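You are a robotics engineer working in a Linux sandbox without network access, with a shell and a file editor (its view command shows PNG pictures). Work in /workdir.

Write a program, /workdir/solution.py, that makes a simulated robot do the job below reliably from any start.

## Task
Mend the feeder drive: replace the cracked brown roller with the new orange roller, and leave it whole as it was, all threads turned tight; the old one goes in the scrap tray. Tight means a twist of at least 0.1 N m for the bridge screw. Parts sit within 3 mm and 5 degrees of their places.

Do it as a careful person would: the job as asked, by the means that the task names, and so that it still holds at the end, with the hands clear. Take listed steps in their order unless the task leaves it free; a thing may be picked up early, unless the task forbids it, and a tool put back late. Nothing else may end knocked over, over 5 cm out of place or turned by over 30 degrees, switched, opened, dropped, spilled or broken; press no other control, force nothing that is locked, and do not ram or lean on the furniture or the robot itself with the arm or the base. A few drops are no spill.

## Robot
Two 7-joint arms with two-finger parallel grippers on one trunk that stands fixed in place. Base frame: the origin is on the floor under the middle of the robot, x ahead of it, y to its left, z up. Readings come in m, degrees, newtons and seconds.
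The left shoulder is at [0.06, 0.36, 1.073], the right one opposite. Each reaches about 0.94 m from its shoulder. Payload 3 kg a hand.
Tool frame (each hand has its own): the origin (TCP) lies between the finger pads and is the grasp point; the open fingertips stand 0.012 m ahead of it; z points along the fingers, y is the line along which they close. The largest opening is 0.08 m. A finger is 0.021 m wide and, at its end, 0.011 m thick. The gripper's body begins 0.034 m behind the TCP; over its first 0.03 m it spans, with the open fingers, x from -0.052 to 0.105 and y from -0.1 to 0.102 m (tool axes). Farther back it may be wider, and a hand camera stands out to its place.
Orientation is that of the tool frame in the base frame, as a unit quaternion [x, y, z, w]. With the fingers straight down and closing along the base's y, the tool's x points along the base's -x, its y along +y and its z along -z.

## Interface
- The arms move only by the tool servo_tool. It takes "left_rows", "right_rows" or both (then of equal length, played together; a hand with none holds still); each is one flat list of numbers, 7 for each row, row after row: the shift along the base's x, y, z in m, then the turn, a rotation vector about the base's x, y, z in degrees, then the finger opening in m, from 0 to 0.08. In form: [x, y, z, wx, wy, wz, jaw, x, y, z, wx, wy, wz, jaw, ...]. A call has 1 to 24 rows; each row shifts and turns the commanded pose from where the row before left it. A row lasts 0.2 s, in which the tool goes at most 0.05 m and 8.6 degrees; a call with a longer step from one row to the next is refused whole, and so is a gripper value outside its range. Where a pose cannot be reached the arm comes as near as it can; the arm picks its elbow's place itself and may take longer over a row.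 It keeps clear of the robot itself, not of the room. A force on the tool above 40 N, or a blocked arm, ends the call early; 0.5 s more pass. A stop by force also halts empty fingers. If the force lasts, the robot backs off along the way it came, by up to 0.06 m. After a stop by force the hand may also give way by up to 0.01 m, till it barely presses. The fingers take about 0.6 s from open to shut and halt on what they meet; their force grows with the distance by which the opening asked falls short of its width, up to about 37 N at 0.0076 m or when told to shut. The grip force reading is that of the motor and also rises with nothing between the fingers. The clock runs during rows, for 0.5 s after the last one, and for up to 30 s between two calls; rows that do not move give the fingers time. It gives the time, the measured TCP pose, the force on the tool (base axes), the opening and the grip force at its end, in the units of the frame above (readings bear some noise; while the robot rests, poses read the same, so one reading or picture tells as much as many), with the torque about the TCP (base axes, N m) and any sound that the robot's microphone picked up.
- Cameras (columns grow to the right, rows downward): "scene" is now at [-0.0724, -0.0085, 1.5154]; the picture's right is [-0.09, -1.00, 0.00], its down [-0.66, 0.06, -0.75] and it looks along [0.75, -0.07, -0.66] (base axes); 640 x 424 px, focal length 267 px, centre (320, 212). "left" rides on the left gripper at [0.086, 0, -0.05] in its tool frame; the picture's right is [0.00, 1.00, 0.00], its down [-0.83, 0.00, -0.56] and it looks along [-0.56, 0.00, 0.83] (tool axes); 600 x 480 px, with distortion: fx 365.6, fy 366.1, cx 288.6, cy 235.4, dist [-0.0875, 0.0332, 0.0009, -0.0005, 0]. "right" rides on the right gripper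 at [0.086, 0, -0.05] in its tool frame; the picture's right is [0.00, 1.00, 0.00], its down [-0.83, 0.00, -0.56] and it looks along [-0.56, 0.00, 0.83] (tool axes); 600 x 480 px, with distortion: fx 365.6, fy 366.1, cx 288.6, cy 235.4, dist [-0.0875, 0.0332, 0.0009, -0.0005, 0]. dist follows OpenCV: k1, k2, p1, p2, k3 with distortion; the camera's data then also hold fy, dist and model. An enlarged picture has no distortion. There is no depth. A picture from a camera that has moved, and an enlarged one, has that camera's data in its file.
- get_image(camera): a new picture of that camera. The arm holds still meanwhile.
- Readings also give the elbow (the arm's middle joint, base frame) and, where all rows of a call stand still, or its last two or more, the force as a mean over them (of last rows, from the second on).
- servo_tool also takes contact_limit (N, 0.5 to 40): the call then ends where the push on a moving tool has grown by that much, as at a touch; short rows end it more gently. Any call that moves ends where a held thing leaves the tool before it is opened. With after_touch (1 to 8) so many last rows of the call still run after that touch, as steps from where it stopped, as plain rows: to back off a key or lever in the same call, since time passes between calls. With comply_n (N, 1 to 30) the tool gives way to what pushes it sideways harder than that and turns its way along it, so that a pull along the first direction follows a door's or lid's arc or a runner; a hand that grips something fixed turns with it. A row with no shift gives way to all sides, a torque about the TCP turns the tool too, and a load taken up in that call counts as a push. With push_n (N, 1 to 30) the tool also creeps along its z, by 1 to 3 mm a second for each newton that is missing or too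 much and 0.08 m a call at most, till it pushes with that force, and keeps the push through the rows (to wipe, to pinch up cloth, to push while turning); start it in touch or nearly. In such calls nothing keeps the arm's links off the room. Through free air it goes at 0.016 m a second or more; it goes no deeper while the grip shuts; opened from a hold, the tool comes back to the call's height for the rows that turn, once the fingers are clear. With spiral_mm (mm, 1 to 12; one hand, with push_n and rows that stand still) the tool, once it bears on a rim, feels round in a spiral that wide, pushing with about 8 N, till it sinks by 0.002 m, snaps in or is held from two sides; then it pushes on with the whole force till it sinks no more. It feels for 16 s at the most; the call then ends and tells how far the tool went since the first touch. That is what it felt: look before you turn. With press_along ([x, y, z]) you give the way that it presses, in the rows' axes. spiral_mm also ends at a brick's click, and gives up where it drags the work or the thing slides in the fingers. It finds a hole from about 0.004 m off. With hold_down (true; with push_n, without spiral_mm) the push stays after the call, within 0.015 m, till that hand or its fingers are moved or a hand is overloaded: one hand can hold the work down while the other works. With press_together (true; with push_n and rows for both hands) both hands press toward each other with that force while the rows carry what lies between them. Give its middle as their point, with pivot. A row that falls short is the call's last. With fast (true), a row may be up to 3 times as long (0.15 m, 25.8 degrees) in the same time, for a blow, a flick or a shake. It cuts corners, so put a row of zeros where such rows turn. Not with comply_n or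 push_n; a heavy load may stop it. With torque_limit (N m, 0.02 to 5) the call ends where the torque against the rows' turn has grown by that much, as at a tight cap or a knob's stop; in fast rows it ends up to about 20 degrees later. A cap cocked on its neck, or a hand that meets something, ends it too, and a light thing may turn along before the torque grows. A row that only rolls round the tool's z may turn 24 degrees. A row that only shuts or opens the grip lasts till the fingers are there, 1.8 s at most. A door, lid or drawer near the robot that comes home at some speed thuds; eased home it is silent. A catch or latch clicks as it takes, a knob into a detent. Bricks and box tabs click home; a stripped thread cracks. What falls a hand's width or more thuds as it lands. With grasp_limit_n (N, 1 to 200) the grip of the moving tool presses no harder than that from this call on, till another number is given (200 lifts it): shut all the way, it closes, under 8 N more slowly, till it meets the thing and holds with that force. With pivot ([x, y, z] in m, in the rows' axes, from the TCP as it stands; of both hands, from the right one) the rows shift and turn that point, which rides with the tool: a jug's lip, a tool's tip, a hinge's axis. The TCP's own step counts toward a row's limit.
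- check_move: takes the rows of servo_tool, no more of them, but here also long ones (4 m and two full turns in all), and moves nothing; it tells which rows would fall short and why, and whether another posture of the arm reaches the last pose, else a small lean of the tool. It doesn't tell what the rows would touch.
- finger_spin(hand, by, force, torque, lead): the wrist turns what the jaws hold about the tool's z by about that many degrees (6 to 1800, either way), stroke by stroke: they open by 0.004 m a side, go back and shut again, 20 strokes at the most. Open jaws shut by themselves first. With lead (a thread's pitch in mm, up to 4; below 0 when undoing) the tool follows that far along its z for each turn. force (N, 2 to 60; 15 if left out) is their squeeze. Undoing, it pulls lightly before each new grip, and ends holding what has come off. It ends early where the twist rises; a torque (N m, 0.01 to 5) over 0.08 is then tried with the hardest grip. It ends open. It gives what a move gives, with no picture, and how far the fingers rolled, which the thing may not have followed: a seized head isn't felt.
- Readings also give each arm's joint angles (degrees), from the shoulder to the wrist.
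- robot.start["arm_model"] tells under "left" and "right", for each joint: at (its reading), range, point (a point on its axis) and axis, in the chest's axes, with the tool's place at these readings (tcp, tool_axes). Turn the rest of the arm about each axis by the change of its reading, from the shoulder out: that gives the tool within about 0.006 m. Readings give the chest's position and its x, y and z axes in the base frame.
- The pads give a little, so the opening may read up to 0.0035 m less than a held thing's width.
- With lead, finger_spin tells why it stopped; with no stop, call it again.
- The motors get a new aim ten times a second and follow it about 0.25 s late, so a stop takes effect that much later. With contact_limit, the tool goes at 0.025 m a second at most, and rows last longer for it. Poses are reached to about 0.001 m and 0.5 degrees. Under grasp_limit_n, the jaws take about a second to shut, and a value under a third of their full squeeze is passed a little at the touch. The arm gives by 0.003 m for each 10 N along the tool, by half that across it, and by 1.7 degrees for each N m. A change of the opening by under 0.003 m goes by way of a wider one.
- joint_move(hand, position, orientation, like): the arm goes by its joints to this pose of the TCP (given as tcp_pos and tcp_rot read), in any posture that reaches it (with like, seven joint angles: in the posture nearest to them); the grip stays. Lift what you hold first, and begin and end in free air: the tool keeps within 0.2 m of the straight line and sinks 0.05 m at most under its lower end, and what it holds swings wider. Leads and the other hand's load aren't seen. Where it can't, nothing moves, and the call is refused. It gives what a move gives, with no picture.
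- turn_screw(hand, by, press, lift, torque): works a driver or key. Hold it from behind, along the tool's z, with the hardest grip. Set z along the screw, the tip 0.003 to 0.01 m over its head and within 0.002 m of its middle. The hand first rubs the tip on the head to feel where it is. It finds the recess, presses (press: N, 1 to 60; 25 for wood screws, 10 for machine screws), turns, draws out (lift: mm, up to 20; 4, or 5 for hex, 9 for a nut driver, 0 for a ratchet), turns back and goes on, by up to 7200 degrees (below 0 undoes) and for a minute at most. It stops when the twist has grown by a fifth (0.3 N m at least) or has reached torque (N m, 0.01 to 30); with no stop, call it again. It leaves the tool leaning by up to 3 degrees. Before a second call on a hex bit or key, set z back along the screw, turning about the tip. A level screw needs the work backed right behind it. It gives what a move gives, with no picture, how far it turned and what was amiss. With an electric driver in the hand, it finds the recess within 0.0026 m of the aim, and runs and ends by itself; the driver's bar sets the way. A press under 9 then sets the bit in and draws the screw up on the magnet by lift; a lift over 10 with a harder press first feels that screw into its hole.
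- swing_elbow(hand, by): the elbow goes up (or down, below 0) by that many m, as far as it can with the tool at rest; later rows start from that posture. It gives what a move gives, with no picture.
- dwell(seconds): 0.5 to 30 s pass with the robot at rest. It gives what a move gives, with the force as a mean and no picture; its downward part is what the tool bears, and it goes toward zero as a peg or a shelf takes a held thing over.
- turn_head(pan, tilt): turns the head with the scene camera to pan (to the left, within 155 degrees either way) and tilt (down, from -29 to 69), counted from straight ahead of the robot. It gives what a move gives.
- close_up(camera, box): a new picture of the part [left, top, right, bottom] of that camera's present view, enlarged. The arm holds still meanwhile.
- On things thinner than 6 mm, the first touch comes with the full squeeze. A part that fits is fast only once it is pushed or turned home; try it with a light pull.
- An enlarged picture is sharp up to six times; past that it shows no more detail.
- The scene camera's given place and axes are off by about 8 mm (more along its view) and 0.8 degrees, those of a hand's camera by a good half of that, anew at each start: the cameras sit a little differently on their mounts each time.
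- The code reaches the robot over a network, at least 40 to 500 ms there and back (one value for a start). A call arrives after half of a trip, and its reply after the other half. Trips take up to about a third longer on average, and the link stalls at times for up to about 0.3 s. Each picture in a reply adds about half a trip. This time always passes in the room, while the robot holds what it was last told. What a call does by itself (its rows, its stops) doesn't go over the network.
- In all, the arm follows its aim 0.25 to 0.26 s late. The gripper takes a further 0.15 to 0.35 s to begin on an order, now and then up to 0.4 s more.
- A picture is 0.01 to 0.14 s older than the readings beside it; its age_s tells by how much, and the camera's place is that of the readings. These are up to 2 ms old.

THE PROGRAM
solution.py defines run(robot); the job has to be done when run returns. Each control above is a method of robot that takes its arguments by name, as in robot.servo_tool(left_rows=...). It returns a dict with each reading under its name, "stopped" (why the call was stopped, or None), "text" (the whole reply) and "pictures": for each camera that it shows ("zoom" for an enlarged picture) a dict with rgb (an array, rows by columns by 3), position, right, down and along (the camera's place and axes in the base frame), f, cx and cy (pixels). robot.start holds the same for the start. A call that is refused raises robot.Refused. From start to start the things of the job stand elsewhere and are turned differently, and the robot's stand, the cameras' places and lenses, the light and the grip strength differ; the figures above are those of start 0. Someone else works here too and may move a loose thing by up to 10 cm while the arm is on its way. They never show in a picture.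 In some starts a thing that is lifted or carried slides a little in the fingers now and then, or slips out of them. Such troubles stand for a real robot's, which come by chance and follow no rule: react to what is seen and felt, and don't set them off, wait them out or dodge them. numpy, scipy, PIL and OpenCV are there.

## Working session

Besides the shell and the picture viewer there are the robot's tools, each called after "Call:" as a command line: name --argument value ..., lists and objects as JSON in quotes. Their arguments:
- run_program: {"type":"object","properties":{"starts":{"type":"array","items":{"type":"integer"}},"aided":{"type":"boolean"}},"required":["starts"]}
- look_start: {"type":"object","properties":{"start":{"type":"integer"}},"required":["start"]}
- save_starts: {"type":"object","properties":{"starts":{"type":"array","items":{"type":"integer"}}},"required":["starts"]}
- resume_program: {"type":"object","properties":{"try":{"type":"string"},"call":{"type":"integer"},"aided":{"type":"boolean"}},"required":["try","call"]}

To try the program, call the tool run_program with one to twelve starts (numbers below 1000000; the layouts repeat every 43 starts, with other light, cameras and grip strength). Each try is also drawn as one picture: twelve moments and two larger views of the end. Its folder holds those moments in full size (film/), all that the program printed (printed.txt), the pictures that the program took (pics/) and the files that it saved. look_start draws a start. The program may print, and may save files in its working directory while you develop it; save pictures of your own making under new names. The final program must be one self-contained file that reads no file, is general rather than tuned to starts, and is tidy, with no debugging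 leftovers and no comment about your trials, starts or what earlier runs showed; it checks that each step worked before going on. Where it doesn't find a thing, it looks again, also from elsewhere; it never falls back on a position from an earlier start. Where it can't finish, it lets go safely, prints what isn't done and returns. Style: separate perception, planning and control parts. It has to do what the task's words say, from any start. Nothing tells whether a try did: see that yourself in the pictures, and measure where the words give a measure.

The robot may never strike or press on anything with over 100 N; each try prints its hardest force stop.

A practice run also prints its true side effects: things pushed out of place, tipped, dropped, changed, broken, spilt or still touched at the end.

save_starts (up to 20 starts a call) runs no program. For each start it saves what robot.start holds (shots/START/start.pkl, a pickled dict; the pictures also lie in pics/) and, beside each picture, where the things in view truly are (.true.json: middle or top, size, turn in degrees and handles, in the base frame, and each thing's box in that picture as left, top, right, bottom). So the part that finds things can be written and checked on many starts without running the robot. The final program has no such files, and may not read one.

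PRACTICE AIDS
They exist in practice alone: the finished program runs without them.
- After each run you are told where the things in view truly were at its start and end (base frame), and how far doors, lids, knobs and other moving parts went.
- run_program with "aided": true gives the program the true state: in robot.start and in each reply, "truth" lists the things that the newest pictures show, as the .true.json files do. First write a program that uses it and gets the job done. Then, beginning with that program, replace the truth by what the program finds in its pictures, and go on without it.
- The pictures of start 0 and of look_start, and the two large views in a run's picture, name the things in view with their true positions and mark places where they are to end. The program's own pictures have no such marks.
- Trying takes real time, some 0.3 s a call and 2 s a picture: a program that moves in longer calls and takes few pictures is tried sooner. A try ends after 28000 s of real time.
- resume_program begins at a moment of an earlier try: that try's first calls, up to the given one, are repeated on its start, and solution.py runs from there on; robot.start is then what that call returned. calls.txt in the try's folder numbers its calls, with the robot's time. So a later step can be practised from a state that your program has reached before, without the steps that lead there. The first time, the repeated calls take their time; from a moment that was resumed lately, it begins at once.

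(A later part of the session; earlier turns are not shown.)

```bash
cd /workdir; cat -n src/4_planning.py
```

```text
     1	# ======================================================================================================================
     2	# Planning
     3	# ======================================================================================================================
     4	
     5	DOWN = np.diag([-1.0, 1, -1])
     6	SHOULDERS = {"left": np.array([0.06, 0.36, 1.073]), "right": np.array([0.06, -0.36, 1.073])}
     7	HANDEDNESS = {"left": -1, "right": 1}
     8	REACH = 0.76  # from the shoulder, for an upright hand with some bend left in the arm
     9	ARM, WRIST, WRIST_OFFSET = 0.702, 0.207, 0.088  # shoulder to wrist; from there along and across the hand's axis
    10	LEAN = 32  # how far a hand may be tipped with its fingertips on the bench
    11	HEEL, HEEL_HEIGHT = 46, 0.062  # the roll at which an inverted bridge tips out of the fingers, and how low the hand gets then
    12	FINGERTIPS = grid((-0.0105, 0.0105), 0, 0.012)
    13	
    14	
    15	def upright(position, yaw):
    16	    return pose(position, turn("z", yaw) @ DOWN)
    17	
    18	
    19	def parked(side):
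    20	    return upright((0.45, -0.45 * HANDEDNESS[side], 1.08), 0)
    21	
    22	
    23	def hand_yaw(side, tool):
    24	    """The hand's turn about the vertical, counted through the range that its wrist can roll."""
    25	    return wrap(heading(tool[:2, 1]) - 90, heading(tool[:3, 3] - SHOULDERS[side]) + 45 * HANDEDNESS[side])
    26	
    27	
    28	def grasp_of(part):
    29	    """The tool's pose in the frame of a part that it holds."""
    30	    return upright((0, 0, part.grip), 90)
    31	
    32	
    33	def overreach(side, points):
    34	    return norm((points - SHOULDERS[side])[..., :2], axis=-1) - REACH
    35	
    36	
    37	def reaches(side, tool):
    38	    shoulder = (SHOULDERS[side] - tool[:3, 3]) @ tool[:3, :3]
    39	    return np.hypot(norm(shoulder[:2]) - WRIST_OFFSET, shoulder[2] + WRIST) < ARM
    40	
    41	
    42	def within_reach(side, tool):
    43	    inward = SHOULDERS[side] - tool[:3, 3]
    44	    return next(drawn for drawn in (pose(inward * share * (1, 1, 0)) @ tool for share in np.linspace(0, 1, 200)) if reaches(side, drawn))
    45	
    46	
    47	def tipped(tool, angle):
    48	    return tool @ pose(rotation=turn("y", angle))
    49	
    50	
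    51	def leans(side, tool, most=24, step=3):
    52	    """The pose, tipped ever more about the fingers' closing line, wherever that has the wrist within reach."""
    53	    tools = [tipped(tool, angle) for angle in sorted(range(-most, most + 1, step), key=abs)]
    54	    return [tool for tool in tools if reaches(side, tool)]
    55	
    56	
    57	def leaned(side, tool):
    58	    return next(iter(leans(side, tool, 36)), None)
    59	
    60	
    61	def handy(side, yaws):
    62	    """Those of some yaws that the wrist rolls to with ease, the easiest first."""
    63	    yaws = wrap(np.asarray(yaws) * HANDEDNESS[side], 65)
    64	    return [yaw * HANDEDNESS[side] for yaw in sorted(yaws, key=lambda yaw: abs(yaw - 10)) if -70 < yaw < 200]
    65	
    66	
    67	def grasp_on(part, place, yaw, pitch):
    68	    """The hand's pose with a part's waist between the pads, or as near to that as the fingertips can get down."""
    69	    rotation = tipped(upright((0, 0, 0), yaw), pitch)[:3, :3]
    70	    if part is BRIDGE:
    71	        rotation = align(rotation[:, 1], place[:3, 0] * np.sign(place[:3, 0] @ rotation[:, 1])) @ rotation
    72	    tool = pose(apply(place, part.waist), rotation) @ pose((0, 0, -BITE))
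    73	    if part is BRIDGE:
    74	        tool = pose(place[:3, 2] * max(0, 0.0085 - apply(inv(place) @ tool, FINGERTIPS)[:, 2].min())) @ tool
    75	    elif pitch:
    76	        tool = tool @ pose((np.clip(sunk(tool, part.lowest(place)) / tool[2, 0], -0.005, 0.005), 0, 0))
    77	    return raised(tool, sunk(tool, part.lowest(place)))
    78	
    79	
    80	def grasp_across(place, slide, yaw):
    81	    """The hand's pose with the fingertips across the bridge, so far from its middle, and its width there."""
    82	    section = apply(place, (BRIDGE.pieces[0] if slide else BRIDGE).corners * (0, 1, 1) + (slide, 0, 0))
    83	    tool = upright(section.mean(axis=0), yaw)
    84	    tool[:3, :3] = align(tool[:3, 0], place[:3, 0] * np.sign(place[:3, 0] @ tool[:3, 0])) @ tool[:3, :3]
    85	    _, across, depth = apply(inv(tool), section).T
    86	    tool = tool @ pose((0, (across.min() + across.max()) / 2, depth.min() - 0.003))
    87	    return raised(tool, sunk(tool, BRIDGE.lowest(place))), np.ptp(across)
    88	
    89	
    90	def overlap(part, place, tool):
    91	    """How far the fingertips reach below the top of what they are to pinch."""
    92	    if part is BRIDGE and is_across(part, inv(tool) @ place):
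    93	        return 0.009
    94	    return apply(place, part.pieces[-1].corners)[:, 2].max() - apply(tool, FINGERTIPS)[:, 2].min()
    95	
    96	
    97	def is_across(part, held):
    98	    return part is BRIDGE and abs(held[0, 0]) > 0.7
    99	
   100	
   101	def sunk(tool, floor):
   102	    return max(0, floor + 0.0005 - apply(tool, FINGERTIPS)[:, 2].min())
   103	
   104	
   105	def held_as(part, place, tool):
   106	    """A part's pose in the tool's frame once the fingers have squared it up and centred it between them."""
   107	    held = inv(tool) @ place
   108	    if is_across(part, held):
   109	        return pose(held[:3, 3], turn("x", -wrap(heading(held[1:, 1]), 0, 90)) @ held[:3, :3])
   110	    held = held @ flat((0, 0, 0), wrap(heading(-held[1]), 0, 180 if part is FALLEN else 360))
   111	    return pose(-apply(held, part.waist) * (0, 1, 0)) @ held
   112	
   113	
   114	def likeness(tool, others):
   115	    """Counts the hand poses that are like one, from 1 for the same down to 0 where the fingers or the body are elsewhere."""
   116	    body = [(0, 0, 0), (0, 0.05, -0.05)]
   117	    return sum(max(0, 1 - norm(apply(tool, body) - apply(other, body)) / 0.03) for other in others)
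   118	
   119	
   120	def awkwardness(part, place, tool):
   121	    """What speaks against a grasp, in metres of room: a leaning hand, or one that can't stand the part upright."""
   122	    held = inv(tool) @ place
   123	    if part is FALLEN:
   124	        corners = apply(held, part.corners)
   125	        into_palm = -0.031 - np.min(corners[:, 2], where=np.abs(corners[:, 0]) < 0.1, initial=-0.031)
   126	        return 0.03 * abs(held[2, 1] - 0.4) + 0.1 * norm(apply(held, part.waist)) + 5 * into_palm
   127	    askew = 0.02 * abs(held[1, 2]) + 0.5 * norm(apply(held, part.waist) - (0, 0, BITE))
   128	    return askew + 6e-4 * abs(pitch_of(tool)) + 0.0013 * max(0, min(lean_of(held), 130) - LEAN - part.steady)
   129	
   130	
   131	def setting_down(part, held):
   132	    """The hand's pose that sets a held part down at the origin, as nearly upright as the hand can lean."""
   133	    tool = upright((0, 0, 0), 0)
   134	    if not is_across(part, held):
   135	        tool = tipped(tool, np.clip(pitch_of(inv(held)), -LEAN, LEAN))
   136	    elif is_inverted(tool @ held):
   137	        return pose((0, 0, BENCH + HEEL_HEIGHT), DOWN @ turn("x", HEEL))
   138	    tool = pose(-apply(tool @ held, part.waist) * (1, 1, 0) + (0, 0, BENCH - part.lowest(tool @ held))) @ tool
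   139	    return raised(tool, sunk(tool, BENCH))
   140	
   141	
   142	def glide(side, start, end, step):
   143	    """Poses from one to another, each within a row's travel of the one before."""
   144	    yaws = np.array([hand_yaw(side, tool) for tool in (start, end)])
   145	    tilts = np.array([Rotation.from_matrix(tool[:3, :3] @ DOWN @ turn("z", -yaw)).as_rotvec(degrees=True)
   146	                      for yaw, tool in zip(yaws, (start, end))])
   147	    steps = np.c_[[start[:3, 3], end[:3, 3]], tilts]
   148	    count = int(max(norm(end[:3, 3] - start[:3, 3]) / step, (np.ptp(yaws) + norm(tilts[1] - tilts[0])) / 8.2)) + 1
   149	    return [twist(weights @ steps) @ upright((0, 0, 0), weights @ yaws)
   150	            for weights in np.linspace((1, 0), (0, 1), count + 1)[1:]]
   151	
   152	
   153	def tries(seated, spread, catch, count):
   154	    """Hand poses that may seat a thing, each the likeliest once those before it have failed.
   155	
   156	    The first may be off by a spread, along and across the fingers' width. A try mostly works within catch of the spot.
   157	    """
   158	    errors = grid(*[np.linspace(-4, 4, 25)] * 2, 0)
   159	    shifts, odds = errors * (*spread, 0), (1 + np.sum(errors ** 2, axis=1) / 5) ** -3
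   160	    works = 0.75 * np.exp(-(cdist(shifts, shifts) / catch) ** 4)
   161	    for _ in range(count):
   162	        best = np.argmax(works @ odds)
   163	        yield pose(turn("z", heading(seated[:, 1]) - 90) @ shifts[best]) @ seated
   164	        odds = odds * (1 - works[best])
   165	
   166	
   167	def knob_of(drive):
   168	    return drive @ BRIDGE.seat @ grasp_of(BRIDGE)
   169	
   170	
   171	def slide_for(drive, goal):
   172	    """The hand that can slide the drive by its knob the farthest toward a goal, and that shift."""
   173	    shifts, slides = np.linspace(0, (goal - drive)[:3, 3] * (1, 1, 0), 11), []
   174	    for side in ("right", "left"):
   175	        within = np.cumprod([leaned(side, pose(shift) @ knob_of(drive)) is not None for shift in shifts]).sum()
   176	        slides.append((within, side, shifts[max(0, within - 1)]))
   177	    return max(slides, key=lambda slide: slide[0])[1:]
   178	
   179	
   180	def at_height(tool, z):
   181	    return raised(tool, z - tool[2, 3])
   182	
   183	
   184	def axis_upright(tip, point, yaw):
   185	    """The tool's pose that stands a held screwdriver upright with its tip on a point."""
   186	    rotation = turn("z", yaw) @ DOWN @ align(tip, (0, 0, 1))
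   187	    return pose(point - rotation @ tip, rotation)
   188	
   189	
   190	# A shape is a list of discs (x, y, z, radius) that cover a body from below.
   191	
   192	def hand_shape(jaw):
   193	    fingers = [(0, side * (jaw / 2 + out), z, radius) for side in (1, -1)
   194	               for out, z, radius in ((0.005, 0.012, 0.012), (0.015, -0.012, 0.015))]
   195	    body = [(x, y, z, radius) for z in (-0.034, -0.1)
   196	            for x, y, radius in ((0, 0, 0.052), (0, 0.065, 0.042), (0, -0.065, 0.042), (0.075, 0, 0.035))]
   197	    palm = [(0, y, z, radius) for y in (-0.06, -0.03, 0, 0.03, 0.06) for z, radius in ((-0.023, 0.018), (-0.028, 0.028))]
   198	    return fingers + palm + body + [(0, 0, -0.15, 0.08)]
   199	
   200	
   201	def footprint(thing, frame=np.eye(4)):
   202	    lows, highs = thing.top[:, :2].min(axis=0), thing.top[:, :2].max(axis=0)
   203	    radius = min(*highs, 0.02)
   204	    spots = grid(*(np.linspace(low + radius, high - radius, int((high - low) / radius - 0.01)) for low, high in zip(lows, highs)), 0)
   205	    return [(*point, radius) for point in apply(frame, spots)]
   206	
   207	
   208	def cells_of(points):
   209	    cells = np.rint((points[:, :2] - CELLS[0, 0, :2]) / CELL).astype(int)
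   210	    return tuple(np.clip(cells, 0, np.array(CELLS.shape[:2]) - 1).T)
   211	
   212	
   213	class Layout:
   214	    """Where the things stand, and the room that this leaves."""
   215	
   216	    def __init__(self):
   217	        self.places = {}
   218	        self.stack = [OLD_ROLLER, SPACER, BRIDGE, *SCREWS]  # the parts that are on the drive
   219	        self.clutter = np.zeros(CELLS.shape[:2])
   220	        self.tried = []  # grasps that haven't got the part which is being picked up
   221	
   222	    def everything(self, without=()):
   223	        """The poses of the things, those on the drive included."""
   224	        places = {thing: frame for thing, frame in self.places.items() if thing not in without}
   225	        if DRIVE in places:
   226	            places.update({part: places[DRIVE] @ part.seat for part in self.stack if part not in without})
   227	        return places
   228	
   229	    def block(self, frame, radius):
   230	        self.clutter[cells_of(apply(flat(frame[:3, 3]), disc(radius, 0)))] = LOW
   231	
   232	    def room(self, shape, frames, without=(), floor=BENCH, slack=0.006):
   233	        """For each pose of a shape over a floor, the least sideways gap to anything that stands as high, but for some slack."""
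   234	        heights, frames = self.clutter.copy(), np.array(frames)
   235	        for thing, frame in self.everything(without).items():
   236	            points = apply(frame, thing.top)
   237	            np.maximum.at(heights, cells_of(points), points[:, 2] - BENCH)
   238	        discs = np.array(shape)
   239	        points = (frames[:, None, :3, :3] @ discs[:, :3, None])[..., 0] + frames[:, None, :3, 3]
   240	        levels = np.round((np.maximum(floor, points[..., 2] - slack) - BENCH) / 0.002) * 0.002
   241	        gaps = np.ones(levels.shape)
   242	        for level in np.unique(levels[levels < heights.max()]):
   243	            gaps[levels == level] = distance_transform_edt(heights <= level, sampling=CELL)[cells_of(points[levels == level])]
   244	        return np.min(gaps - discs[:, 3], axis=1)
   245	
   246	    def route(self, side, shape, start, end, floor):
   247	        """The corners of a way to a pose. It keeps above a floor, and rises over whatever is in the way."""
   248	        way, levels = [start] + glide(side, start, end, 0.01), floor + np.arange(0, 0.55, 0.035) ** 2
   249	        blocked = self.room(shape, [at_height(tool, z) for z in levels for tool in way]) < 0.014
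   250	        heights = levels[blocked.reshape(len(levels), -1)[:-1].sum(axis=0)]
   251	        heights = np.minimum(np.maximum.accumulate(heights), np.maximum.accumulate(heights[::-1])[::-1])
   252	        corners = [at_height(start, heights[0])]
   253	        for i in np.flatnonzero(np.diff(heights)):
   254	            tool = way[i] if heights[i + 1] > heights[i] else way[i + 1]
   255	            corners += [at_height(tool, heights[i]), at_height(tool, heights[i + 1])]
   256	        return corners + [at_height(end, heights[-1]), end]
   257	
   258	    def above(self, side, jaw, tool):
   259	        """A pose, raised as far as it takes to give the hand room, and drawn in as far as it takes to reach it."""
   260	        tools = [within_reach(side, raised(tool, rise)) for rise in np.arange(0, 0.25, 0.01)]
   261	        return tools[np.argmax(self.room(hand_shape(jaw), tools) > 0.003)]
   262	
   263	    def roomiest(self, side, tools, jaw, without=()):
   264	        """Of hand poses in order of liking, the first with room to spare or else the roomiest, leaned to be in reach."""
   265	        tools = [leaning for tool in tools for leaning in leans(side, tool, step=6)]
   266	        if not tools:
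   267	            return None
   268	        room = self.room(hand_shape(jaw), tools, without)
   269	        return tools[np.argmax(np.minimum(room, 0.015) - 6e-4 * np.array([lean_of(tool) for tool in tools]))]
   270	
   271	    def over(self, side, thing, height, jaw):
   272	        """A hand pose at some height over a thing, turned any way."""
   273	        point = apply(self.places[thing], (0, 0, height))
   274	        return self.roomiest(side, [upright(point, yaw) for yaw in handy(side, range(0, 360, 15))], jaw, [thing])
   275	
   276	    def grasp(self, side, part, jaw, shunned=()):
   277	        """A hand pose on a loose part that has room and, if it can be, one from which the part can be stood upright."""
   278	        place = self.places[part]
   279	        if part.oblong:
   280	            yaws = handy(side, yaw_of(place) + np.array([90, 270]))
   281	        else:
   282	            yaws = handy(side, np.arange(0, 360, 15) + (0 if is_flat(place) else heading(place[:, 2])))
   283	        tools = [grasp_on(part, place @ pose((0, slide, 0)), yaw, pitch)
   284	                 for slide, yaw, pitch in product(part.slides, yaws, range(-LEAN, LEAN + 1, 8))]
   285	        if part in SCREWS:
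   286	            tools += [raised(grasp_on(part, place, yaw, pitch) @ pose((x, 0, 0)), z) for yaw, pitch, x, z in
   287	                      product(yaws, (0, -16, 16)[:1 + 2 * is_flat(place)], (0, -0.006, 0.006), (0, 0.003)[:1 + is_flat(place)])]
   288	        tools = [tool for tool in tools if reaches(side, tool)]
   289	        if not tools:
   290	            return None
   291	        costs = [awkwardness(part, place, tool) + 0.03 * likeness(tool, self.tried) + 0.06 * likeness(tool, shunned) for tool in tools]
   292	        floor = BENCH if part.lowest(place) < BENCH + 0.008 else part.lowest(place) + 0.004
   293	        room = self.room(hand_shape(jaw), tools, [part], floor, 0.002)
   294	        return tools[np.argmax(np.minimum(room, 0.015) + 4 * np.minimum(room, 0) - np.round(costs, 4))]
   295	
   296	    def grasp_by_plate(self, side):
   297	        """The roomiest hand pose across the loose bridge and the opening that it takes, or None."""
   298	        place, grasps = self.places[BRIDGE], []
   299	        for slide, yaw in product((0, 0.022, -0.022, 0.034, -0.034, 0.046, -0.046), handy(side, yaw_of(place) + np.array([0, 180]))):
   300	            tool, width = grasp_across(place, slide, yaw)
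   301	            for leaning in leans(side, tool)[:1]:
   302	                room = self.room(hand_shape(width + 0.012), [leaning], [BRIDGE], BRIDGE.lowest(place) + 0.004, 0.002)[0]
   303	                cost = 0.2 * abs(slide) + 6e-4 * lean_of(leaning) + 0.03 * likeness(leaning, self.tried)
   304	                grasps.append((min(room, 0.01) + 2 * min(room, 0) - cost, (leaning, width + 0.012)))
   305	        return max(grasps, key=lambda grasp: grasp[0])[1] if grasps else None
   306	
   307	    def free_spot(self, side, shape, tool, near, tips=(0,), taker="right"):
   308	        """Shifts and turns a hand pose to where a shape has room, close to a pose and well in from the bench's edge.
   309	
   310	        There is room as well for the hand tipped by each of some angles. A spot that the other hand can reach too is
   311	        chosen if that hand is to take over, and else left free.
   312	        """
   313	        points = CELLS[::3, ::3].reshape(-1, 3) * (1, 1, 0)
   314	        points = points[overreach(side, points) < 0]
   315	        yaws = handy(side, hand_yaw(side, near) + np.arange(-180, 180, 30))
   316	        tools = np.array([flat(point, yaw) @ tool for yaw in yaws for point in points])
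   317	        points = tools[:, :3, 3]
   318	        room = np.min([self.room(shape, tipped(tools, tip)) for tip in tips], axis=0)
   319	        fits = (room > 0.004) & np.all([[reaches(side, tool) for tool in tipped(tools, tip)] for tip in tips], axis=0)
   320	        inland = distance_transform_edt(self.clutter != NO_BENCH, sampling=CELL)[cells_of(points)]
   321	        detour = norm(points[:, :2] - near[:2, 3], axis=1)
   322	        detour += 5e-4 * np.abs(np.repeat(yaws, len(tools) // len(yaws)) - hand_yaw(side, near))
   323	        stretch = np.maximum(0, overreach(side, points) + WRIST * abs(tool[2, 0]))
   324	        beyond = overreach("left" if side == "right" else "right", points)
   325	        share = 0.5 * (beyond < 0.09) if taker == side else 20 * np.maximum(0, beyond - 0.06 * (taker == "left"))
   326	        scores = 12 * np.minimum(room, 0.03) + 3 * np.minimum(inland, 0.15 if any(tips) else 0.1) - detour - 3 * stretch - share
   327	        return tools[fits][np.argmax(scores[fits])] if fits.any() else None
   328	
   329	    def work_place(self):
   330	        """The nearest place for the drive where the right hand can reach both screws and spin round them."""
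   331	        shifts = grid(*[np.arange(-0.2, 0.141, 0.01)] * 2, 0)
   332	        drives = np.array([pose(shift) @ self.places[DRIVE] for shift in shifts])
   333	        screws = drives[:, None, :3, :] @ np.array([(u, 0, 0, 1) for u in POSTS])[:, :, None]
   334	        spare = -overreach("right", screws[..., 0]).max(axis=1) + 0.015
   335	        spin = self.room([(u, 0, BRIDGE_TOP + 0.046, 0.11) for u in POSTS], drives, [DRIVE]) + 0.002
   336	        ways = [[pose(shift * share) @ self.places[DRIVE] for shift in shifts] for share in np.linspace(0, 1, 8)]
   337	        slide = np.array([self.room(footprint(DRIVE), way, [DRIVE]) for way in ways])
   338	        slide = 0.015 + np.minimum(slide - np.minimum(slide[0], 0.015), 0).min(axis=0)
   339	        return drives[np.argmax(20 * np.minimum(np.min([spare, spin, slide], axis=0), 0.015) - norm(shifts, axis=1))]
   340	
   341	
```

```bash
cd /workdir; cat -n src/5_control.py
```

```text
     1	# ======================================================================================================================
     2	# Control
     3	# ======================================================================================================================
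     4	
     5	class Setback(Exception):
     6	    """A step didn't work out. It may be tried again after a fresh look."""
     7	
     8	
     9	class Lost(Setback):
    10	    """A thorough search hasn't turned up a part."""
    11	
    12	
    13	def need(value, lack):
    14	    if value is None:
    15	        raise Setback(lack)
    16	    return value
    17	
    18	
    19	class Hand:
    20	    """One arm with its gripper and its camera."""
    21	
    22	    def __init__(self, robot, side, layout):
    23	        self.robot, self.side, self.layout = robot, side, layout
    24	        self.reply = robot.start
    25	        self.aim = self.measured
    26	        self.jaw = min(0.08, self.gap)
    27	        self.load, self.held = None, None  # the thing in the fingers, and its pose in the tool's frame
    28	        self.mount = inv(self.aim) @ View(robot.start["pictures"][side]).frame
    29	        self.register(robot.start["pictures"][side])
    30	        self.calibrated = False
    31	
    32	    # ---- Readings
    33	
    34	    def reading(self, name):
    35	        return np.array(self.reply[f"{self.side}_{name}"], float)
    36	
    37	    @property
    38	    def measured(self):
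    39	        return pose(self.reading("tcp_pos"), Rotation.from_quat(self.reading("tcp_rot")).as_matrix())
    40	
    41	    @property
    42	    def actual(self):
    43	        """Where the hand most likely is: the arm misses its aim by more than the readings are off."""
    44	        return pose(0.2 * self.aim[:3, 3] + 0.8 * self.measured[:3, 3], self.measured[:3, :3])
    45	
    46	    @property
    47	    def gap(self):
    48	        return float(self.reading("finger_gap"))
    49	
    50	    @property
    51	    def height(self):
    52	        return self.aim[2, 3] - BENCH
    53	
    54	    @property
    55	    def yaw(self):
    56	        return hand_yaw(self.side, self.aim)
    57	
    58	    @property
    59	    def roll_to_middle(self):
    60	        """The turn about the vertical that brings the right wrist to the middle of its range."""
    61	        return self.reading("joint angles")[6] - np.mean(self.robot.start["arm_model"][self.side]["range"][6])
    62	
    63	    # ---- The camera
    64	
    65	    def register(self, picture):
    66	        """Sets the camera's place on the hand by where the finger pads show in a picture."""
    67	        pads = fit_pads(View(picture, self.mount), np.eye(4), self.gap)
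    68	        if pads is not None:
    69	            self.mount = inv(pads) @ self.mount
    70	
    71	    def picture(self):
    72	        self.aim = self.actual
    73	        return self.robot.get_image(camera=self.side)["pictures"][self.side]
    74	
    75	    def view_of(self, picture):
    76	        view = View(picture, self.aim @ self.mount)
    77	        view.mask_fingers(self.aim, self.gap)
    78	        return view
    79	
    80	    def look(self):
    81	        return self.view_of(self.picture())
    82	
    83	    def look_closely(self, point, scale=5):
    84	        """An enlarged view of a point, at so many pixels to the millimetre."""
    85	        view = View(self.robot.start["pictures"][self.side], self.aim @ self.mount)
    86	        half = view.size / 2 * np.clip(view.focal[0] / norm(point - view.frame[:3, 3]) / (1000 * scale), 1 / 6, 0.9)
    87	        middle = np.clip(view.project(point), half, view.size - half)
    88	        box = np.r_[middle - half, middle + half].tolist()
    89	        return View(self.robot.close_up(camera=self.side, box=box)["pictures"]["zoom"], view.frame)
    90	
    91	    # ---- Motion
    92	
    93	    def play(self, rows, **options):
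    94	        """Plays rows; tells whether they ran to their end."""
    95	        for first in range(0, len(rows), 24):
    96	            batch = np.array(rows[first:first + 24])
    97	            self.reply = self.robot.servo_tool(**{f"{self.side}_rows": batch.ravel().tolist()}, **options)
    98	            for row in batch:
    99	                self.aim = pose(self.aim[:3, 3] + row[:3], twist(row[:6])[:3, :3] @ self.aim[:3, :3])
   100	            yielded = options.keys() & {"comply_n", "push_n"} or "out of reach" in self.reply["text"]
   101	            if yielded or self.reply["stopped"]:
   102	                self.aim = self.measured
   103	            self.check_load()
   104	            if self.reply["stopped"]:
   105	                return False
   106	        return True
   107	
   108	    def row(self, shift=(0, 0, 0), rotation=(0, 0, 0)):
   109	        return np.r_[shift, rotation, self.jaw]
   110	
   111	    def rows_between(self, start, end, step):
   112	        poses = [start] + glide(self.side, start, end, step)
   113	        return [self.row(after[:3, 3] - before[:3, 3],
   114	                         Rotation.from_matrix(after[:3, :3] @ before[:3, :3].T).as_rotvec(degrees=True))
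   115	                for before, after in zip(poses, poses[1:])]
   116	
   117	    def rows_to_roll(self, angle, rise=0, step=24):
   118	        count = int(abs(angle) / step) + 1
   119	        return [self.row((0, 0, rise / count), (0, 0, angle / count))] * count
   120	
   121	    def arrive(self, rows, target):
   122	        if not self.play(rows):
   123	            raise Setback(f"the {self.side} hand was stopped on its way")
   124	        if 0.002 < norm(self.aim[:3, 3] - target[:3, 3]) < 0.03:
   125	            self.play(self.rows_between(self.aim, target, 0.01) + [self.row()])
   126	        if norm(self.measured[:3, 3] - target[:3, 3]) > 0.01:
   127	            raise Setback(f"the {self.side} hand can't get where it should")
   128	
   129	    def move(self, target, step=0.02, rest=1):
   130	        self.arrive(self.rows_between(self.aim, target, step) + [self.row()] * rest, target)
   131	
   132	    def settle(self, target):
   133	        """Takes up what the arm has missed a pose by."""
   134	        self.aim = self.actual
   135	        self.move(target, rest=0)
   136	
   137	    def trim(self, target):
   138	        self.move(target, 0.01)
   139	        self.settle(target)
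   140	
   141	    def travel(self, target, jaw=None):
   142	        """Goes to a pose in free air, over whatever is in the way."""
   143	        if abs(self.reading("joint angles")[2]) > 60 and self.load is not DRIVER:
   144	            self.unwind()
   145	        jaw = self.jaw if jaw is None else jaw
   146	        shape = hand_shape(max(jaw, self.gap))
   147	        if self.load is not None:
   148	            shape += [(*apply(self.held, (0, 0, SLIDE)), 0.01)] if self.load is DRIVER else footprint(self.load, self.held)
   149	        heights = self.aim[2, 3], target[2, 3]
   150	        floor = min(heights) if self.load else min(max(heights), BENCH + 0.2)
   151	        corners, rows = [self.aim] + self.layout.route(self.side, shape, self.aim, target, floor), []
   152	        for start, end in zip(corners, corners[1:]):
   153	            rows += self.rows_between(start, end, 0.02 if self.load else 0.03)
   154	            self.jaw = jaw
   155	        self.arrive(rows + [self.row()] * 2, target)
   156	
   157	    def feel(self, target, force, step=0.004, **options):
   158	        """Goes gently toward a pose; tells whether it met something on the way."""
   159	        return not self.play(self.rows_between(self.aim, target, step), contact_limit=force, **options)
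   160	
   161	    def descend(self, target, thing, slack=0):
   162	        """Brings the open fingers down round a thing. With some slack, they may stop that much short."""
   163	        self.feel(target, 5)
   164	        short = self.aim[2, 3] - target[2, 3]
   165	        if short > max(slack, 0.0035):
   166	            raise Setback(f"something is in the way of the {thing.name}")
   167	        if short > 0.0035:
   168	            self.move(raised(self.aim, 0.0005), rest=0)
   169	
   170	    def roll(self, angle, rise=0):
   171	        self.arrive(self.rows_to_roll(angle, rise), raised(self.aim, rise))
   172	
   173	    def park(self):
   174	        if norm(self.aim - parked(self.side)) > 0.05:
   175	            self.travel(parked(self.side))
   176	
   177	    def unwind(self):
   178	        """Brings an elbow that has strayed to one side back over the shoulder, with the hand well above the bench."""
   179	        self.play(self.rows_between(self.aim, at_height(self.aim, BENCH + 0.38), 0.02))
   180	        if self.height > 0.33:
   181	            tool = parked(self.side)
   182	            self.reply = self.robot.joint_move(
   183	                hand=self.side, position=tool[:3, 3].tolist(), orientation=Rotation.from_matrix(tool[:3, :3]).as_quat().tolist(),
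   184	                like=list(self.robot.start[f"{self.side}_joint angles"]))
   185	            self.aim = self.measured
   186	            self.check_load()
   187	
   188	    # ---- The fingers
   189	
   190	    def grip(self, jaw):
   191	        self.jaw = jaw
   192	        self.play([self.row()] * 2)
   193	
   194	    def pinch(self, thing, width):
   195	        self.grip(0)
   196	        self.check_grip(thing, width)
   197	
   198	    def check_grip(self, thing, width):
   199	        if not width[0] < self.gap < width[1]:
   200	            raise Setback(f"the fingers missed the {thing}")
   201	
   202	    def lift(self, thing, held, height):
   203	        """Takes up what has been pinched, unless it holds fast."""
   204	        if self.feel(raised(self.aim, height), 7):
   205	            raise Setback(f"the {thing.name} doesn't lift")
   206	        self.load, self.held = thing, held
   207	
   208	    def release(self, jaw):
   209	        self.load = None
   210	        self.grip(jaw)
   211	
   212	    def let_go(self):
   213	        """Lowers whatever is still in the fingers till it rests on something, and opens them."""
   214	        if self.load is not None:
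   215	            self.load, lifted = None, self.aim
   216	            self.feel(at_height(self.aim, BENCH), 5)
   217	            self.grip(self.gap + 0.015)
   218	            self.move(lifted)
   219	
   220	    def check_load(self):
   221	        if self.load is not None and self.gap < 0.002:
   222	            lost, self.load = self.load, None
   223	            raise Setback(f"the {lost.name} slipped out of the fingers")
   224	
   225	
```

```bash
cd /workdir; cat -n src/6_job.py | sed -n 1,360p
```

```text
     1	# ======================================================================================================================
     2	# The job
     3	# ======================================================================================================================
     4	
     5	class Job:
     6	    """The steps. Each starts from what is known to be done, so that it can be tried again after a setback."""
     7	
     8	    def __init__(self, robot):
     9	        self.robot = robot
    10	        self.layout = Layout()
    11	        self.places, self.stack = self.layout.places, self.layout.stack
    12	        self.hands = {side: Hand(robot, side, self.layout) for side in ("left", "right")}
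    13	        self.left, self.right = self.hands.values()
    14	        self.head_error = np.zeros(3)
    15	        self.head_view = None
    16	        self.home = None  # where the drive stood before it was pulled near
    17	        self.turned = dict.fromkeys(SCREWS, 6 * STROKE)  # how far each screw is known to be run in
    18	        self.tight = set()
    19	        self.holster_yaw = None  # the hand's yaw when it took the screwdriver
    20	        self.doubted = []  # places where a lost part was looked for
    21	        self.misses = []  # places where the fingers shut on nothing
    22	        self.witness = None  # the view in which the part being looked for last showed
    23	
    24	    def steps(self):
    25	        return [("look over the bench", self.look_over_bench),
    26	                ("bring the drive within reach", self.pull_drive_near),
    27	                ("take out the first screw", lambda: self.take_off(SCREWS[0])),
    28	                ("take out the second screw", lambda: self.take_off(SCREWS[1])),
    29	                ("take off the bridge", lambda: self.take_off(BRIDGE)),
    30	                ("take off the spacer", lambda: self.take_off(SPACER)),
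    31	                ("take off the cracked roller", lambda: self.take_off(OLD_ROLLER)),
    32	                ("put the cracked roller in the scrap tray", self.scrap_old_roller),
    33	                ("put on the new roller", lambda: self.put_on(NEW_ROLLER)),
    34	                ("put on the spacer", lambda: self.put_on(SPACER)),
    35	                ("put on the bridge", lambda: self.put_on(BRIDGE)),
    36	                ("put in the first screw", lambda: self.put_in(SCREWS[0])),
    37	                ("put in the second screw", lambda: self.put_in(SCREWS[1])),
    38	                ("tighten the screws", self.tighten_screws),
    39	                ("put the screwdriver back", self.return_driver),
    40	                ("put the drive back in its place", lambda: self.slide_drive(self.home))]
    41	
    42	    def run(self):
    43	        undone = []
    44	        for name, step in self.steps():
    45	            if undone or not self.attempt(name, step):
    46	                undone.append(name)
    47	        self.leave()
    48	        print("Not done: " + "; ".join(undone) if undone else "The feeder drive is mended.")
    49	
    50	    def attempt(self, name, step):
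    51	        setbacks = []
    52	        while len(setbacks) < 7 and setbacks.count(Lost) < 2:
    53	            try:
    54	                if setbacks:
    55	                    self.recover()
    56	                step()
    57	                return True
    58	            except (Setback, self.robot.Refused) as setback:
    59	                print(f"Trying to {name}: {setback}")
    60	                setbacks.append(type(setback))
    61	        return False
    62	
    63	    def recover(self):
    64	        for hand in self.hands.values():
    65	            self.withdraw(hand)
    66	
    67	    def withdraw(self, hand):
    68	        """Takes a hand up and away from the work, and lays down a part that it holds."""
    69	        hand.aim = hand.measured
    70	        if hand.load is None:
    71	            hand.grip(hand.jaw or min(0.08, max(hand.gap + 0.01, 0.019)))
    72	        if hand.height < 0.3:
    73	            hand.play(hand.rows_between(hand.aim, raised(hand.aim, 0.09 if hand.load is DRIVER else 0.05), 0.01))
    74	        if isinstance(hand.load, Part):
    75	            self.lay_down(hand)
    76	
    77	    def leave(self):
    78	        """Ends with the hands empty and clear of the work."""
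    79	        self.attempt("take the hands away", self.recover)
    80	        if self.right.load is DRIVER:
    81	            self.attempt("put the screwdriver back", self.return_driver)
    82	        for hand in self.hands.values():
    83	            try:
    84	                hand.let_go()
    85	                hand.park()
    86	            except (Setback, self.robot.Refused) as setback:
    87	                print(f"While leaving: {setback}")
    88	
    89	    # ---- Finding things
    90	
    91	    @property
    92	    def drive(self):
    93	        return self.places[DRIVE]
    94	
    95	    def overviews(self):
    96	        """Views of the bench: from the head, then from the hands held high."""
    97	        self.left.park()
    98	        self.right.park()
    99	        if self.head_view is None:
   100	            self.robot.turn_head(pan=-4, tilt=44)
   101	            self.head_view = View(self.robot.get_image(camera="scene")["pictures"]["scene"])
   102	        corners = self.head_view.project(grid((0.55, 1.05), (-0.55, 0.42), BENCH))
   103	        box = np.clip([corners.min(axis=0) - 10, corners.max(axis=0) + 10], 0, self.head_view.size)
   104	        view = View(self.robot.close_up(camera="scene", box=box.ravel().tolist())["pictures"]["zoom"])
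   105	        view.frame[:3, 3] -= self.head_error
   106	        yield view
   107	        for hand, y in ((self.right, -0.35), (self.right, -0.05), (self.left, 0.25)):
   108	            self.other(hand).park()
   109	            hand.travel(upright((0.55, y, 1.12), 0))
   110	            view = hand.look()
   111	            hand.park()
   112	            yield view
   113	
   114	    def survey(self, things):
   115	        missing = list(things)
   116	        for count, view in enumerate(self.overviews()):
   117	            for thing in list(missing):
   118	                found = spot(view, thing)
   119	                if found is not None:
   120	                    self.places[thing] = found
   121	                    missing.remove(thing)
   122	            if count == 0 and self.places:
   123	                self.layout.clutter = clutter(view, self.places)
   124	            if not missing:
   125	                return
   126	        raise Setback("can't see the " + " or the ".join(thing.name for thing in missing))
   127	
   128	    def look_over_bench(self):
   129	        self.survey([DRIVE, TRAY, DRIVER, NEW_ROLLER])
   130	        seen = self.drive
   131	        self.calibrate(self.hands[slide_for(seen, seen)[0]])
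   132	        error = (seen - self.drive)[:3, 3] * (1, 1, 0)
   133	        if norm(error) < 0.045:
   134	            self.head_error += error
   135	        self.survey([TRAY, DRIVER, NEW_ROLLER])
   136	
   137	    def calibrate(self, hand):
   138	        """Sets a camera's tilt on its hand by the drive, which stands level, and its place by the pads."""
   139	        self.other(hand).park()
   140	        if hand.calibrated:
   141	            return
   142	        moved, ups = "the drive isn't where it was", []
   143	        hand.travel(within_reach(hand.side, self.drive @ upright((0, -0.05, 0.25), 90)), 0.06)
   144	        self.places[DRIVE] = need(spot(hand.look(), DRIVE, around(self.drive, 0.13)), moved)
   145	        for yaw in (75, 105):
   146	            tools = [self.drive @ upright((0, -0.042, z), yaw) for z in (0.145, 0.17, 0.2)]
   147	            tool = self.layout.roomiest(hand.side, tools, hand.jaw)
   148	            hand.travel(self.layout.above(hand.side, hand.jaw, tools[0]) if tool is None else tool)
   149	            picture = hand.picture()
   150	            view = hand.view_of(picture)
   151	            in_camera = inv(view.frame) @ need(find_drive(view, self.drive, True, 1.2), moved)
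   152	            ups.append((in_camera[:3, 2], hand.aim[2, :3]))
   153	            up_in_camera, up_in_tool = np.mean(ups, axis=0)
   154	            hand.mount[:3, :3] = align(hand.mount[:3, :3] @ up_in_camera, up_in_tool) @ hand.mount[:3, :3]
   155	            hand.register(picture)
   156	            self.places[DRIVE] = levelled(hand.aim @ hand.mount @ in_camera)
   157	        hand.calibrated = True
   158	
   159	    def notice(self, view):
   160	        """Notes where the waiting new roller lies, if it happens to be in view."""
   161	        if NEW_ROLLER in self.places:
   162	            seen = spot(view, NEW_ROLLER, around(self.places[NEW_ROLLER], 0.12))
   163	            if seen is not None and confirm(view, NEW_ROLLER, seen) is not None:
   164	                self.places[NEW_ROLLER] = seen
   165	
   166	    def sight_drive(self, hand, tool, jaw=None):
   167	        """Takes a hand to a pose given in the drive's frame, and from there measures where the drive is."""
   168	        for _ in range(3):
   169	            before = self.drive
   170	            hand.travel(need(leaned(hand.side, before @ tool), "the drive is out of reach"), jaw)
   171	            view = hand.look()
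   172	            self.notice(view)
   173	            self.places[DRIVE] = levelled(need(find_drive(view, before, BRIDGE in self.stack), "lost sight of the drive"))
   174	            if norm((self.drive - before)[:3, 3]) < 0.01 and abs(yaw_of(inv(before) @ self.drive)) < 4:
   175	                return view
   176	        raise Setback("the drive doesn't stay put")
   177	
   178	    # ---- Sliding the drive by the bridge's knob
   179	
   180	    def pull_drive_near(self):
   181	        self.home = self.drive if self.home is None else self.home
   182	        self.slide_drive(self.layout.work_place())
   183	        self.calibrate(self.right)
   184	
   185	    def slide_drive(self, goal):
   186	        over_knob = raised(knob_of(pose()), 0.05)
   187	        for _ in range(6):
   188	            if norm((goal - self.drive)[:2, 3]) < 0.008:
   189	                return
   190	            hand = self.hands[slide_for(self.drive, goal)[0]]
   191	            self.calibrate(hand)
   192	            self.sight_drive(hand, over_knob, BRIDGE.jaw)
   193	            side, shift = slide_for(self.drive, goal)
   194	            if side == hand.side:
   195	                self.drag_drive(hand, pose(shift))
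   196	                self.sight_drive(hand, over_knob)
   197	        raise Setback("the drive won't slide")
   198	
   199	    def drag_drive(self, hand, shift):
   200	        ends = [need(leaned(hand.side, knob_of(drive)), "the drive is out of reach") for drive in (self.drive, shift @ self.drive)]
   201	        tool = pose(ends[0][:3, 3], max(ends, key=lean_of)[:3, :3])
   202	        hand.move(raised(tool, 0.025))
   203	        hand.descend(tool, BRIDGE)
   204	        hand.pinch("knob", BRIDGE.width)
   205	        hand.move(raised(hand.aim, 0.003), rest=0)
   206	        hand.feel(shift @ hand.aim, 25)
   207	        hand.move(raised(hand.aim, -0.003), rest=0)
   208	        self.places[DRIVE] = pose(hand.aim[:3, 3] - tool[:3, 3]) @ self.drive
   209	        hand.grip(BRIDGE.jaw)
   210	
   211	    # ---- Turning the screws with the fingers
   212	
   213	    def straddle(self, screw, roll):
   214	        """Puts the open fingers round a screw's head, just over the bridge, the wrist rolled so far from its middle."""
   215	        hand = self.right
   216	        self.sight_drive(hand, upright((0, 0, 0.115), 90), screw.jaw)
   217	        hand.move(upright(apply(self.drive @ screw.seat, (0, 0, 0.038)), hand.yaw))
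   218	        hand.roll(hand.roll_to_middle + roll)
   219	        hand.trim(raised(hand.aim, -0.01))
   220	        touched = hand.feel(raised(hand.aim, -0.017), 3, 0.0015)
   221	        if not touched or hand.aim[2, 3] - self.drive[2, 3] > BRIDGE_TOP + 0.016:
   222	            raise Setback("the fingers don't get round the screw")
   223	        hand.move(raised(hand.aim, 0.0009), rest=0)
   224	
   225	    def screw_holds(self, lift):
   226	        """Pulls lightly at the screw in the fingers: twice, since the first pull may only ease a push."""
   227	        hand, start = self.right, self.right.aim
   228	        holds = all(hand.feel(raised(hand.aim, lift), 3, 0.001) for _ in range(2))
   229	        hand.move(start, rest=0)
   230	        return holds
   231	
   232	    def swing_back(self, screw, start):
   233	        """Lets go of a screw and takes the fingers back to where a stroke starts, clear of the bridge."""
   234	        hand = self.right
   235	        hand.grip(screw.jaw)
   236	        hand.arrive([hand.row((0, 0, 0.003))] + hand.rows_to_roll(hand_yaw("right", start) - hand.yaw) +
   237	                    [hand.row((start - raised(hand.aim, 0.003))[:3, 3]), hand.row()], start)
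   238	        hand.settle(start)
   239	
   240	    def leave_screw(self, screw):
   241	        hand = self.right
   242	        hand.grip(screw.jaw)
   243	        hand.move(raised(hand.aim, 0.03), rest=0)
   244	        hand.roll(hand_yaw("right", self.drive @ grasp_of(screw)) - hand.yaw)
   245	
   246	    def undo(self, screw):
   247	        hand = self.right
   248	        self.straddle(screw, -STROKE / 2)
   249	        start = hand.aim
   250	        for strokes in range(1, 11):
   251	            hand.pinch(screw.name, screw.width)
   252	            hand.roll(STROKE, LEAD)
   253	            self.turned[screw] = max(0, self.turned[screw] - STROKE)
   254	            if not self.turned[screw] and not self.screw_holds(0.002):
   255	                return self.leave_screw(screw)
   256	            self.swing_back(screw, raised(start, LEAD * min(strokes, 2)))
   257	        raise Setback("it doesn't come out")
   258	
   259	    def run_in(self, screw):
   260	        hand = self.right
   261	        self.straddle(screw, STROKE / 2)
   262	        start = raised(hand.aim, LEAD / 2)
   263	        for _ in range(14):
   264	            self.swing_back(screw, raised(start, LEAD * np.clip((THREAD - self.turned[screw]) / STROKE, 0, 2)))
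   265	            hand.pinch(screw.name, screw.width)
   266	            hand.play(hand.rows_to_roll(-STROKE, -LEAD), torque_limit=0.11)
   267	            stroke = hand_yaw("right", start) - hand.yaw
   268	            self.turned[screw] += stroke
   269	            if self.turned[screw] > THREAD + 700 or (self.turned[screw] > THREAD and stroke < 100):
   270	                break
   271	        holds = self.screw_holds(0.004)
   272	        self.leave_screw(screw)
   273	        if not holds:
   274	            raise Setback("it doesn't take its thread")
   275	
   276	    def put_in(self, screw):
   277	        """Seats a screw and runs it in. If that fails, the screw counts as lost till the fingers have felt for it."""
   278	        self.put_on(screw)
   279	        try:
   280	            self.run_in(screw)
   281	        except Setback:
   282	            self.stack.remove(screw)
   283	            raise
   284	
   285	    # ---- Moving the parts
   286	
   287	    def leads(self, hand, part, last):
   288	        """Places where a loose part may be: where it was last, then whatever looks like it from all sides and from afar."""
   289	        if part in self.places:
   290	            yield last
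   291	        for span, yaw in product((0.075, 0.15), (0, 90, -60, 170)):
   292	            tool = upright((*last[:2, 3], BENCH + 0.12 + span), yaw * HANDEDNESS[hand.side]) @ pose((0.03, 0, 0))
   293	            hand.travel(self.layout.above(hand.side, 0.08, tool), 0.08)
   294	            if part in SCREWS:
   295	                yield from self.screws_near(hand, part, np.r_[last[:2, 3], BENCH + 0.025], span)
   296	            elif part is BRIDGE:
   297	                yield from self.bridges_near(hand.look(), last)
   298	            else:
   299	                yield from self.likenesses(hand.look(), part, around(last, 0.16))
   300	        if part not in SCREWS:
   301	            for view in self.overviews():
   302	                yield from self.likenesses(view, part, around(last, 0.3))
   303	
   304	    def unlike_others(self, view, part):
   305	        """A view in which the things that might be taken for a part are masked."""
   306	        others = self.layout.everything([part, BRIDGE] + [TRAY] * (part is not OLD_ROLLER))
   307	        del others[DRIVE]
   308	        if part in SCREWS:
   309	            others = {thing: place for thing, place in others.items() if thing in SCREWS or thing not in self.stack}
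   310	        else:
   311	            others[BLOCK] = self.drive
   312	        view.clear[cv2.dilate(silhouettes(view, others), np.ones((9, 9), np.uint8)) > 0] = 0
   313	        return view
   314	
   315	    def likenesses(self, view, part, area):
   316	        places, self.witness = [], self.unlike_others(view, part)
   317	        for _ in range(2):
   318	            found = spot(view, part, area, self.doubted)
   319	            if found is not None and all(norm(found - place) > 0.01 for place in places):
   320	                self.doubted.append(found[:2, 3])
   321	                places.append(found)
   322	        return places
   323	
   324	    def bridges_near(self, view, last):
   325	        """Poses of the bridge: where its knob shows, and where its holes do, as they do when it lies on its back."""
   326	        knobs = [apply(place, (0, 0, 0.75 * BRIDGE.height)) for place in self.likenesses(view, BRIDGE, around(last, 0.16))]
   327	        for point in hole_rows(view, np.r_[last[:2, 3], BENCH + 0.03], 0.2)[:2] + knobs:
   328	            place = locate(view, BRIDGE, point, self.drive)
   329	            if place is not None:
   330	                self.witness = view
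   331	                yield place
   332	
   333	    def screws_near(self, hand, screw, middle, span):
   334	        view = self.unlike_others(hand.look_closely(middle, 0.18 / span), screw)
   335	        places = [locate(hand.look_closely(point), screw, point, self.drive) for point in lookalikes(view, screw, middle, span)[:6]]
   336	        return [place for place in places if place is not None]
   337	
   338	    def measure(self, view, part):
   339	        """A loose part's pose in a view from over it, or None."""
   340	        place = self.places[part]
   341	        found = confirm(view, part, place)
   342	        if found is not None:
   343	            return found
   344	        self.unlike_others(view, part)
   345	        expected, level = colour_spot(part, place), 0.75 * part.height
   346	        if part in SCREWS:
   347	            points = lookalikes(view, part, apply(place, part.waist), 0)
   348	        elif part is BRIDGE and is_inverted(place):
   349	            points = hole_rows(view, expected, 0.04)
   350	        else:
   351	            found = spot(view, part, around(pose(view.meet(view.project(expected), BENCH + level)), 0.035 if part is BRIDGE else 0.05))
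   352	            points = [] if found is None else [apply(found, (0, 0, level))]
   353	        return locate(view, part, points[0] if points else expected, self.drive, self.witness)
   354	
   355	    def close_in(self, hand, part, jaw):
   356	        """Looks at a part from where it would be gripped, or else from another side. Tells whether two looks agreed."""
   357	        blind = []
   358	        for _ in range(5):
   359	            tool = self.layout.grasp(hand.side, part, jaw, blind)
   360	            if tool is None or len(blind) > 1:
```

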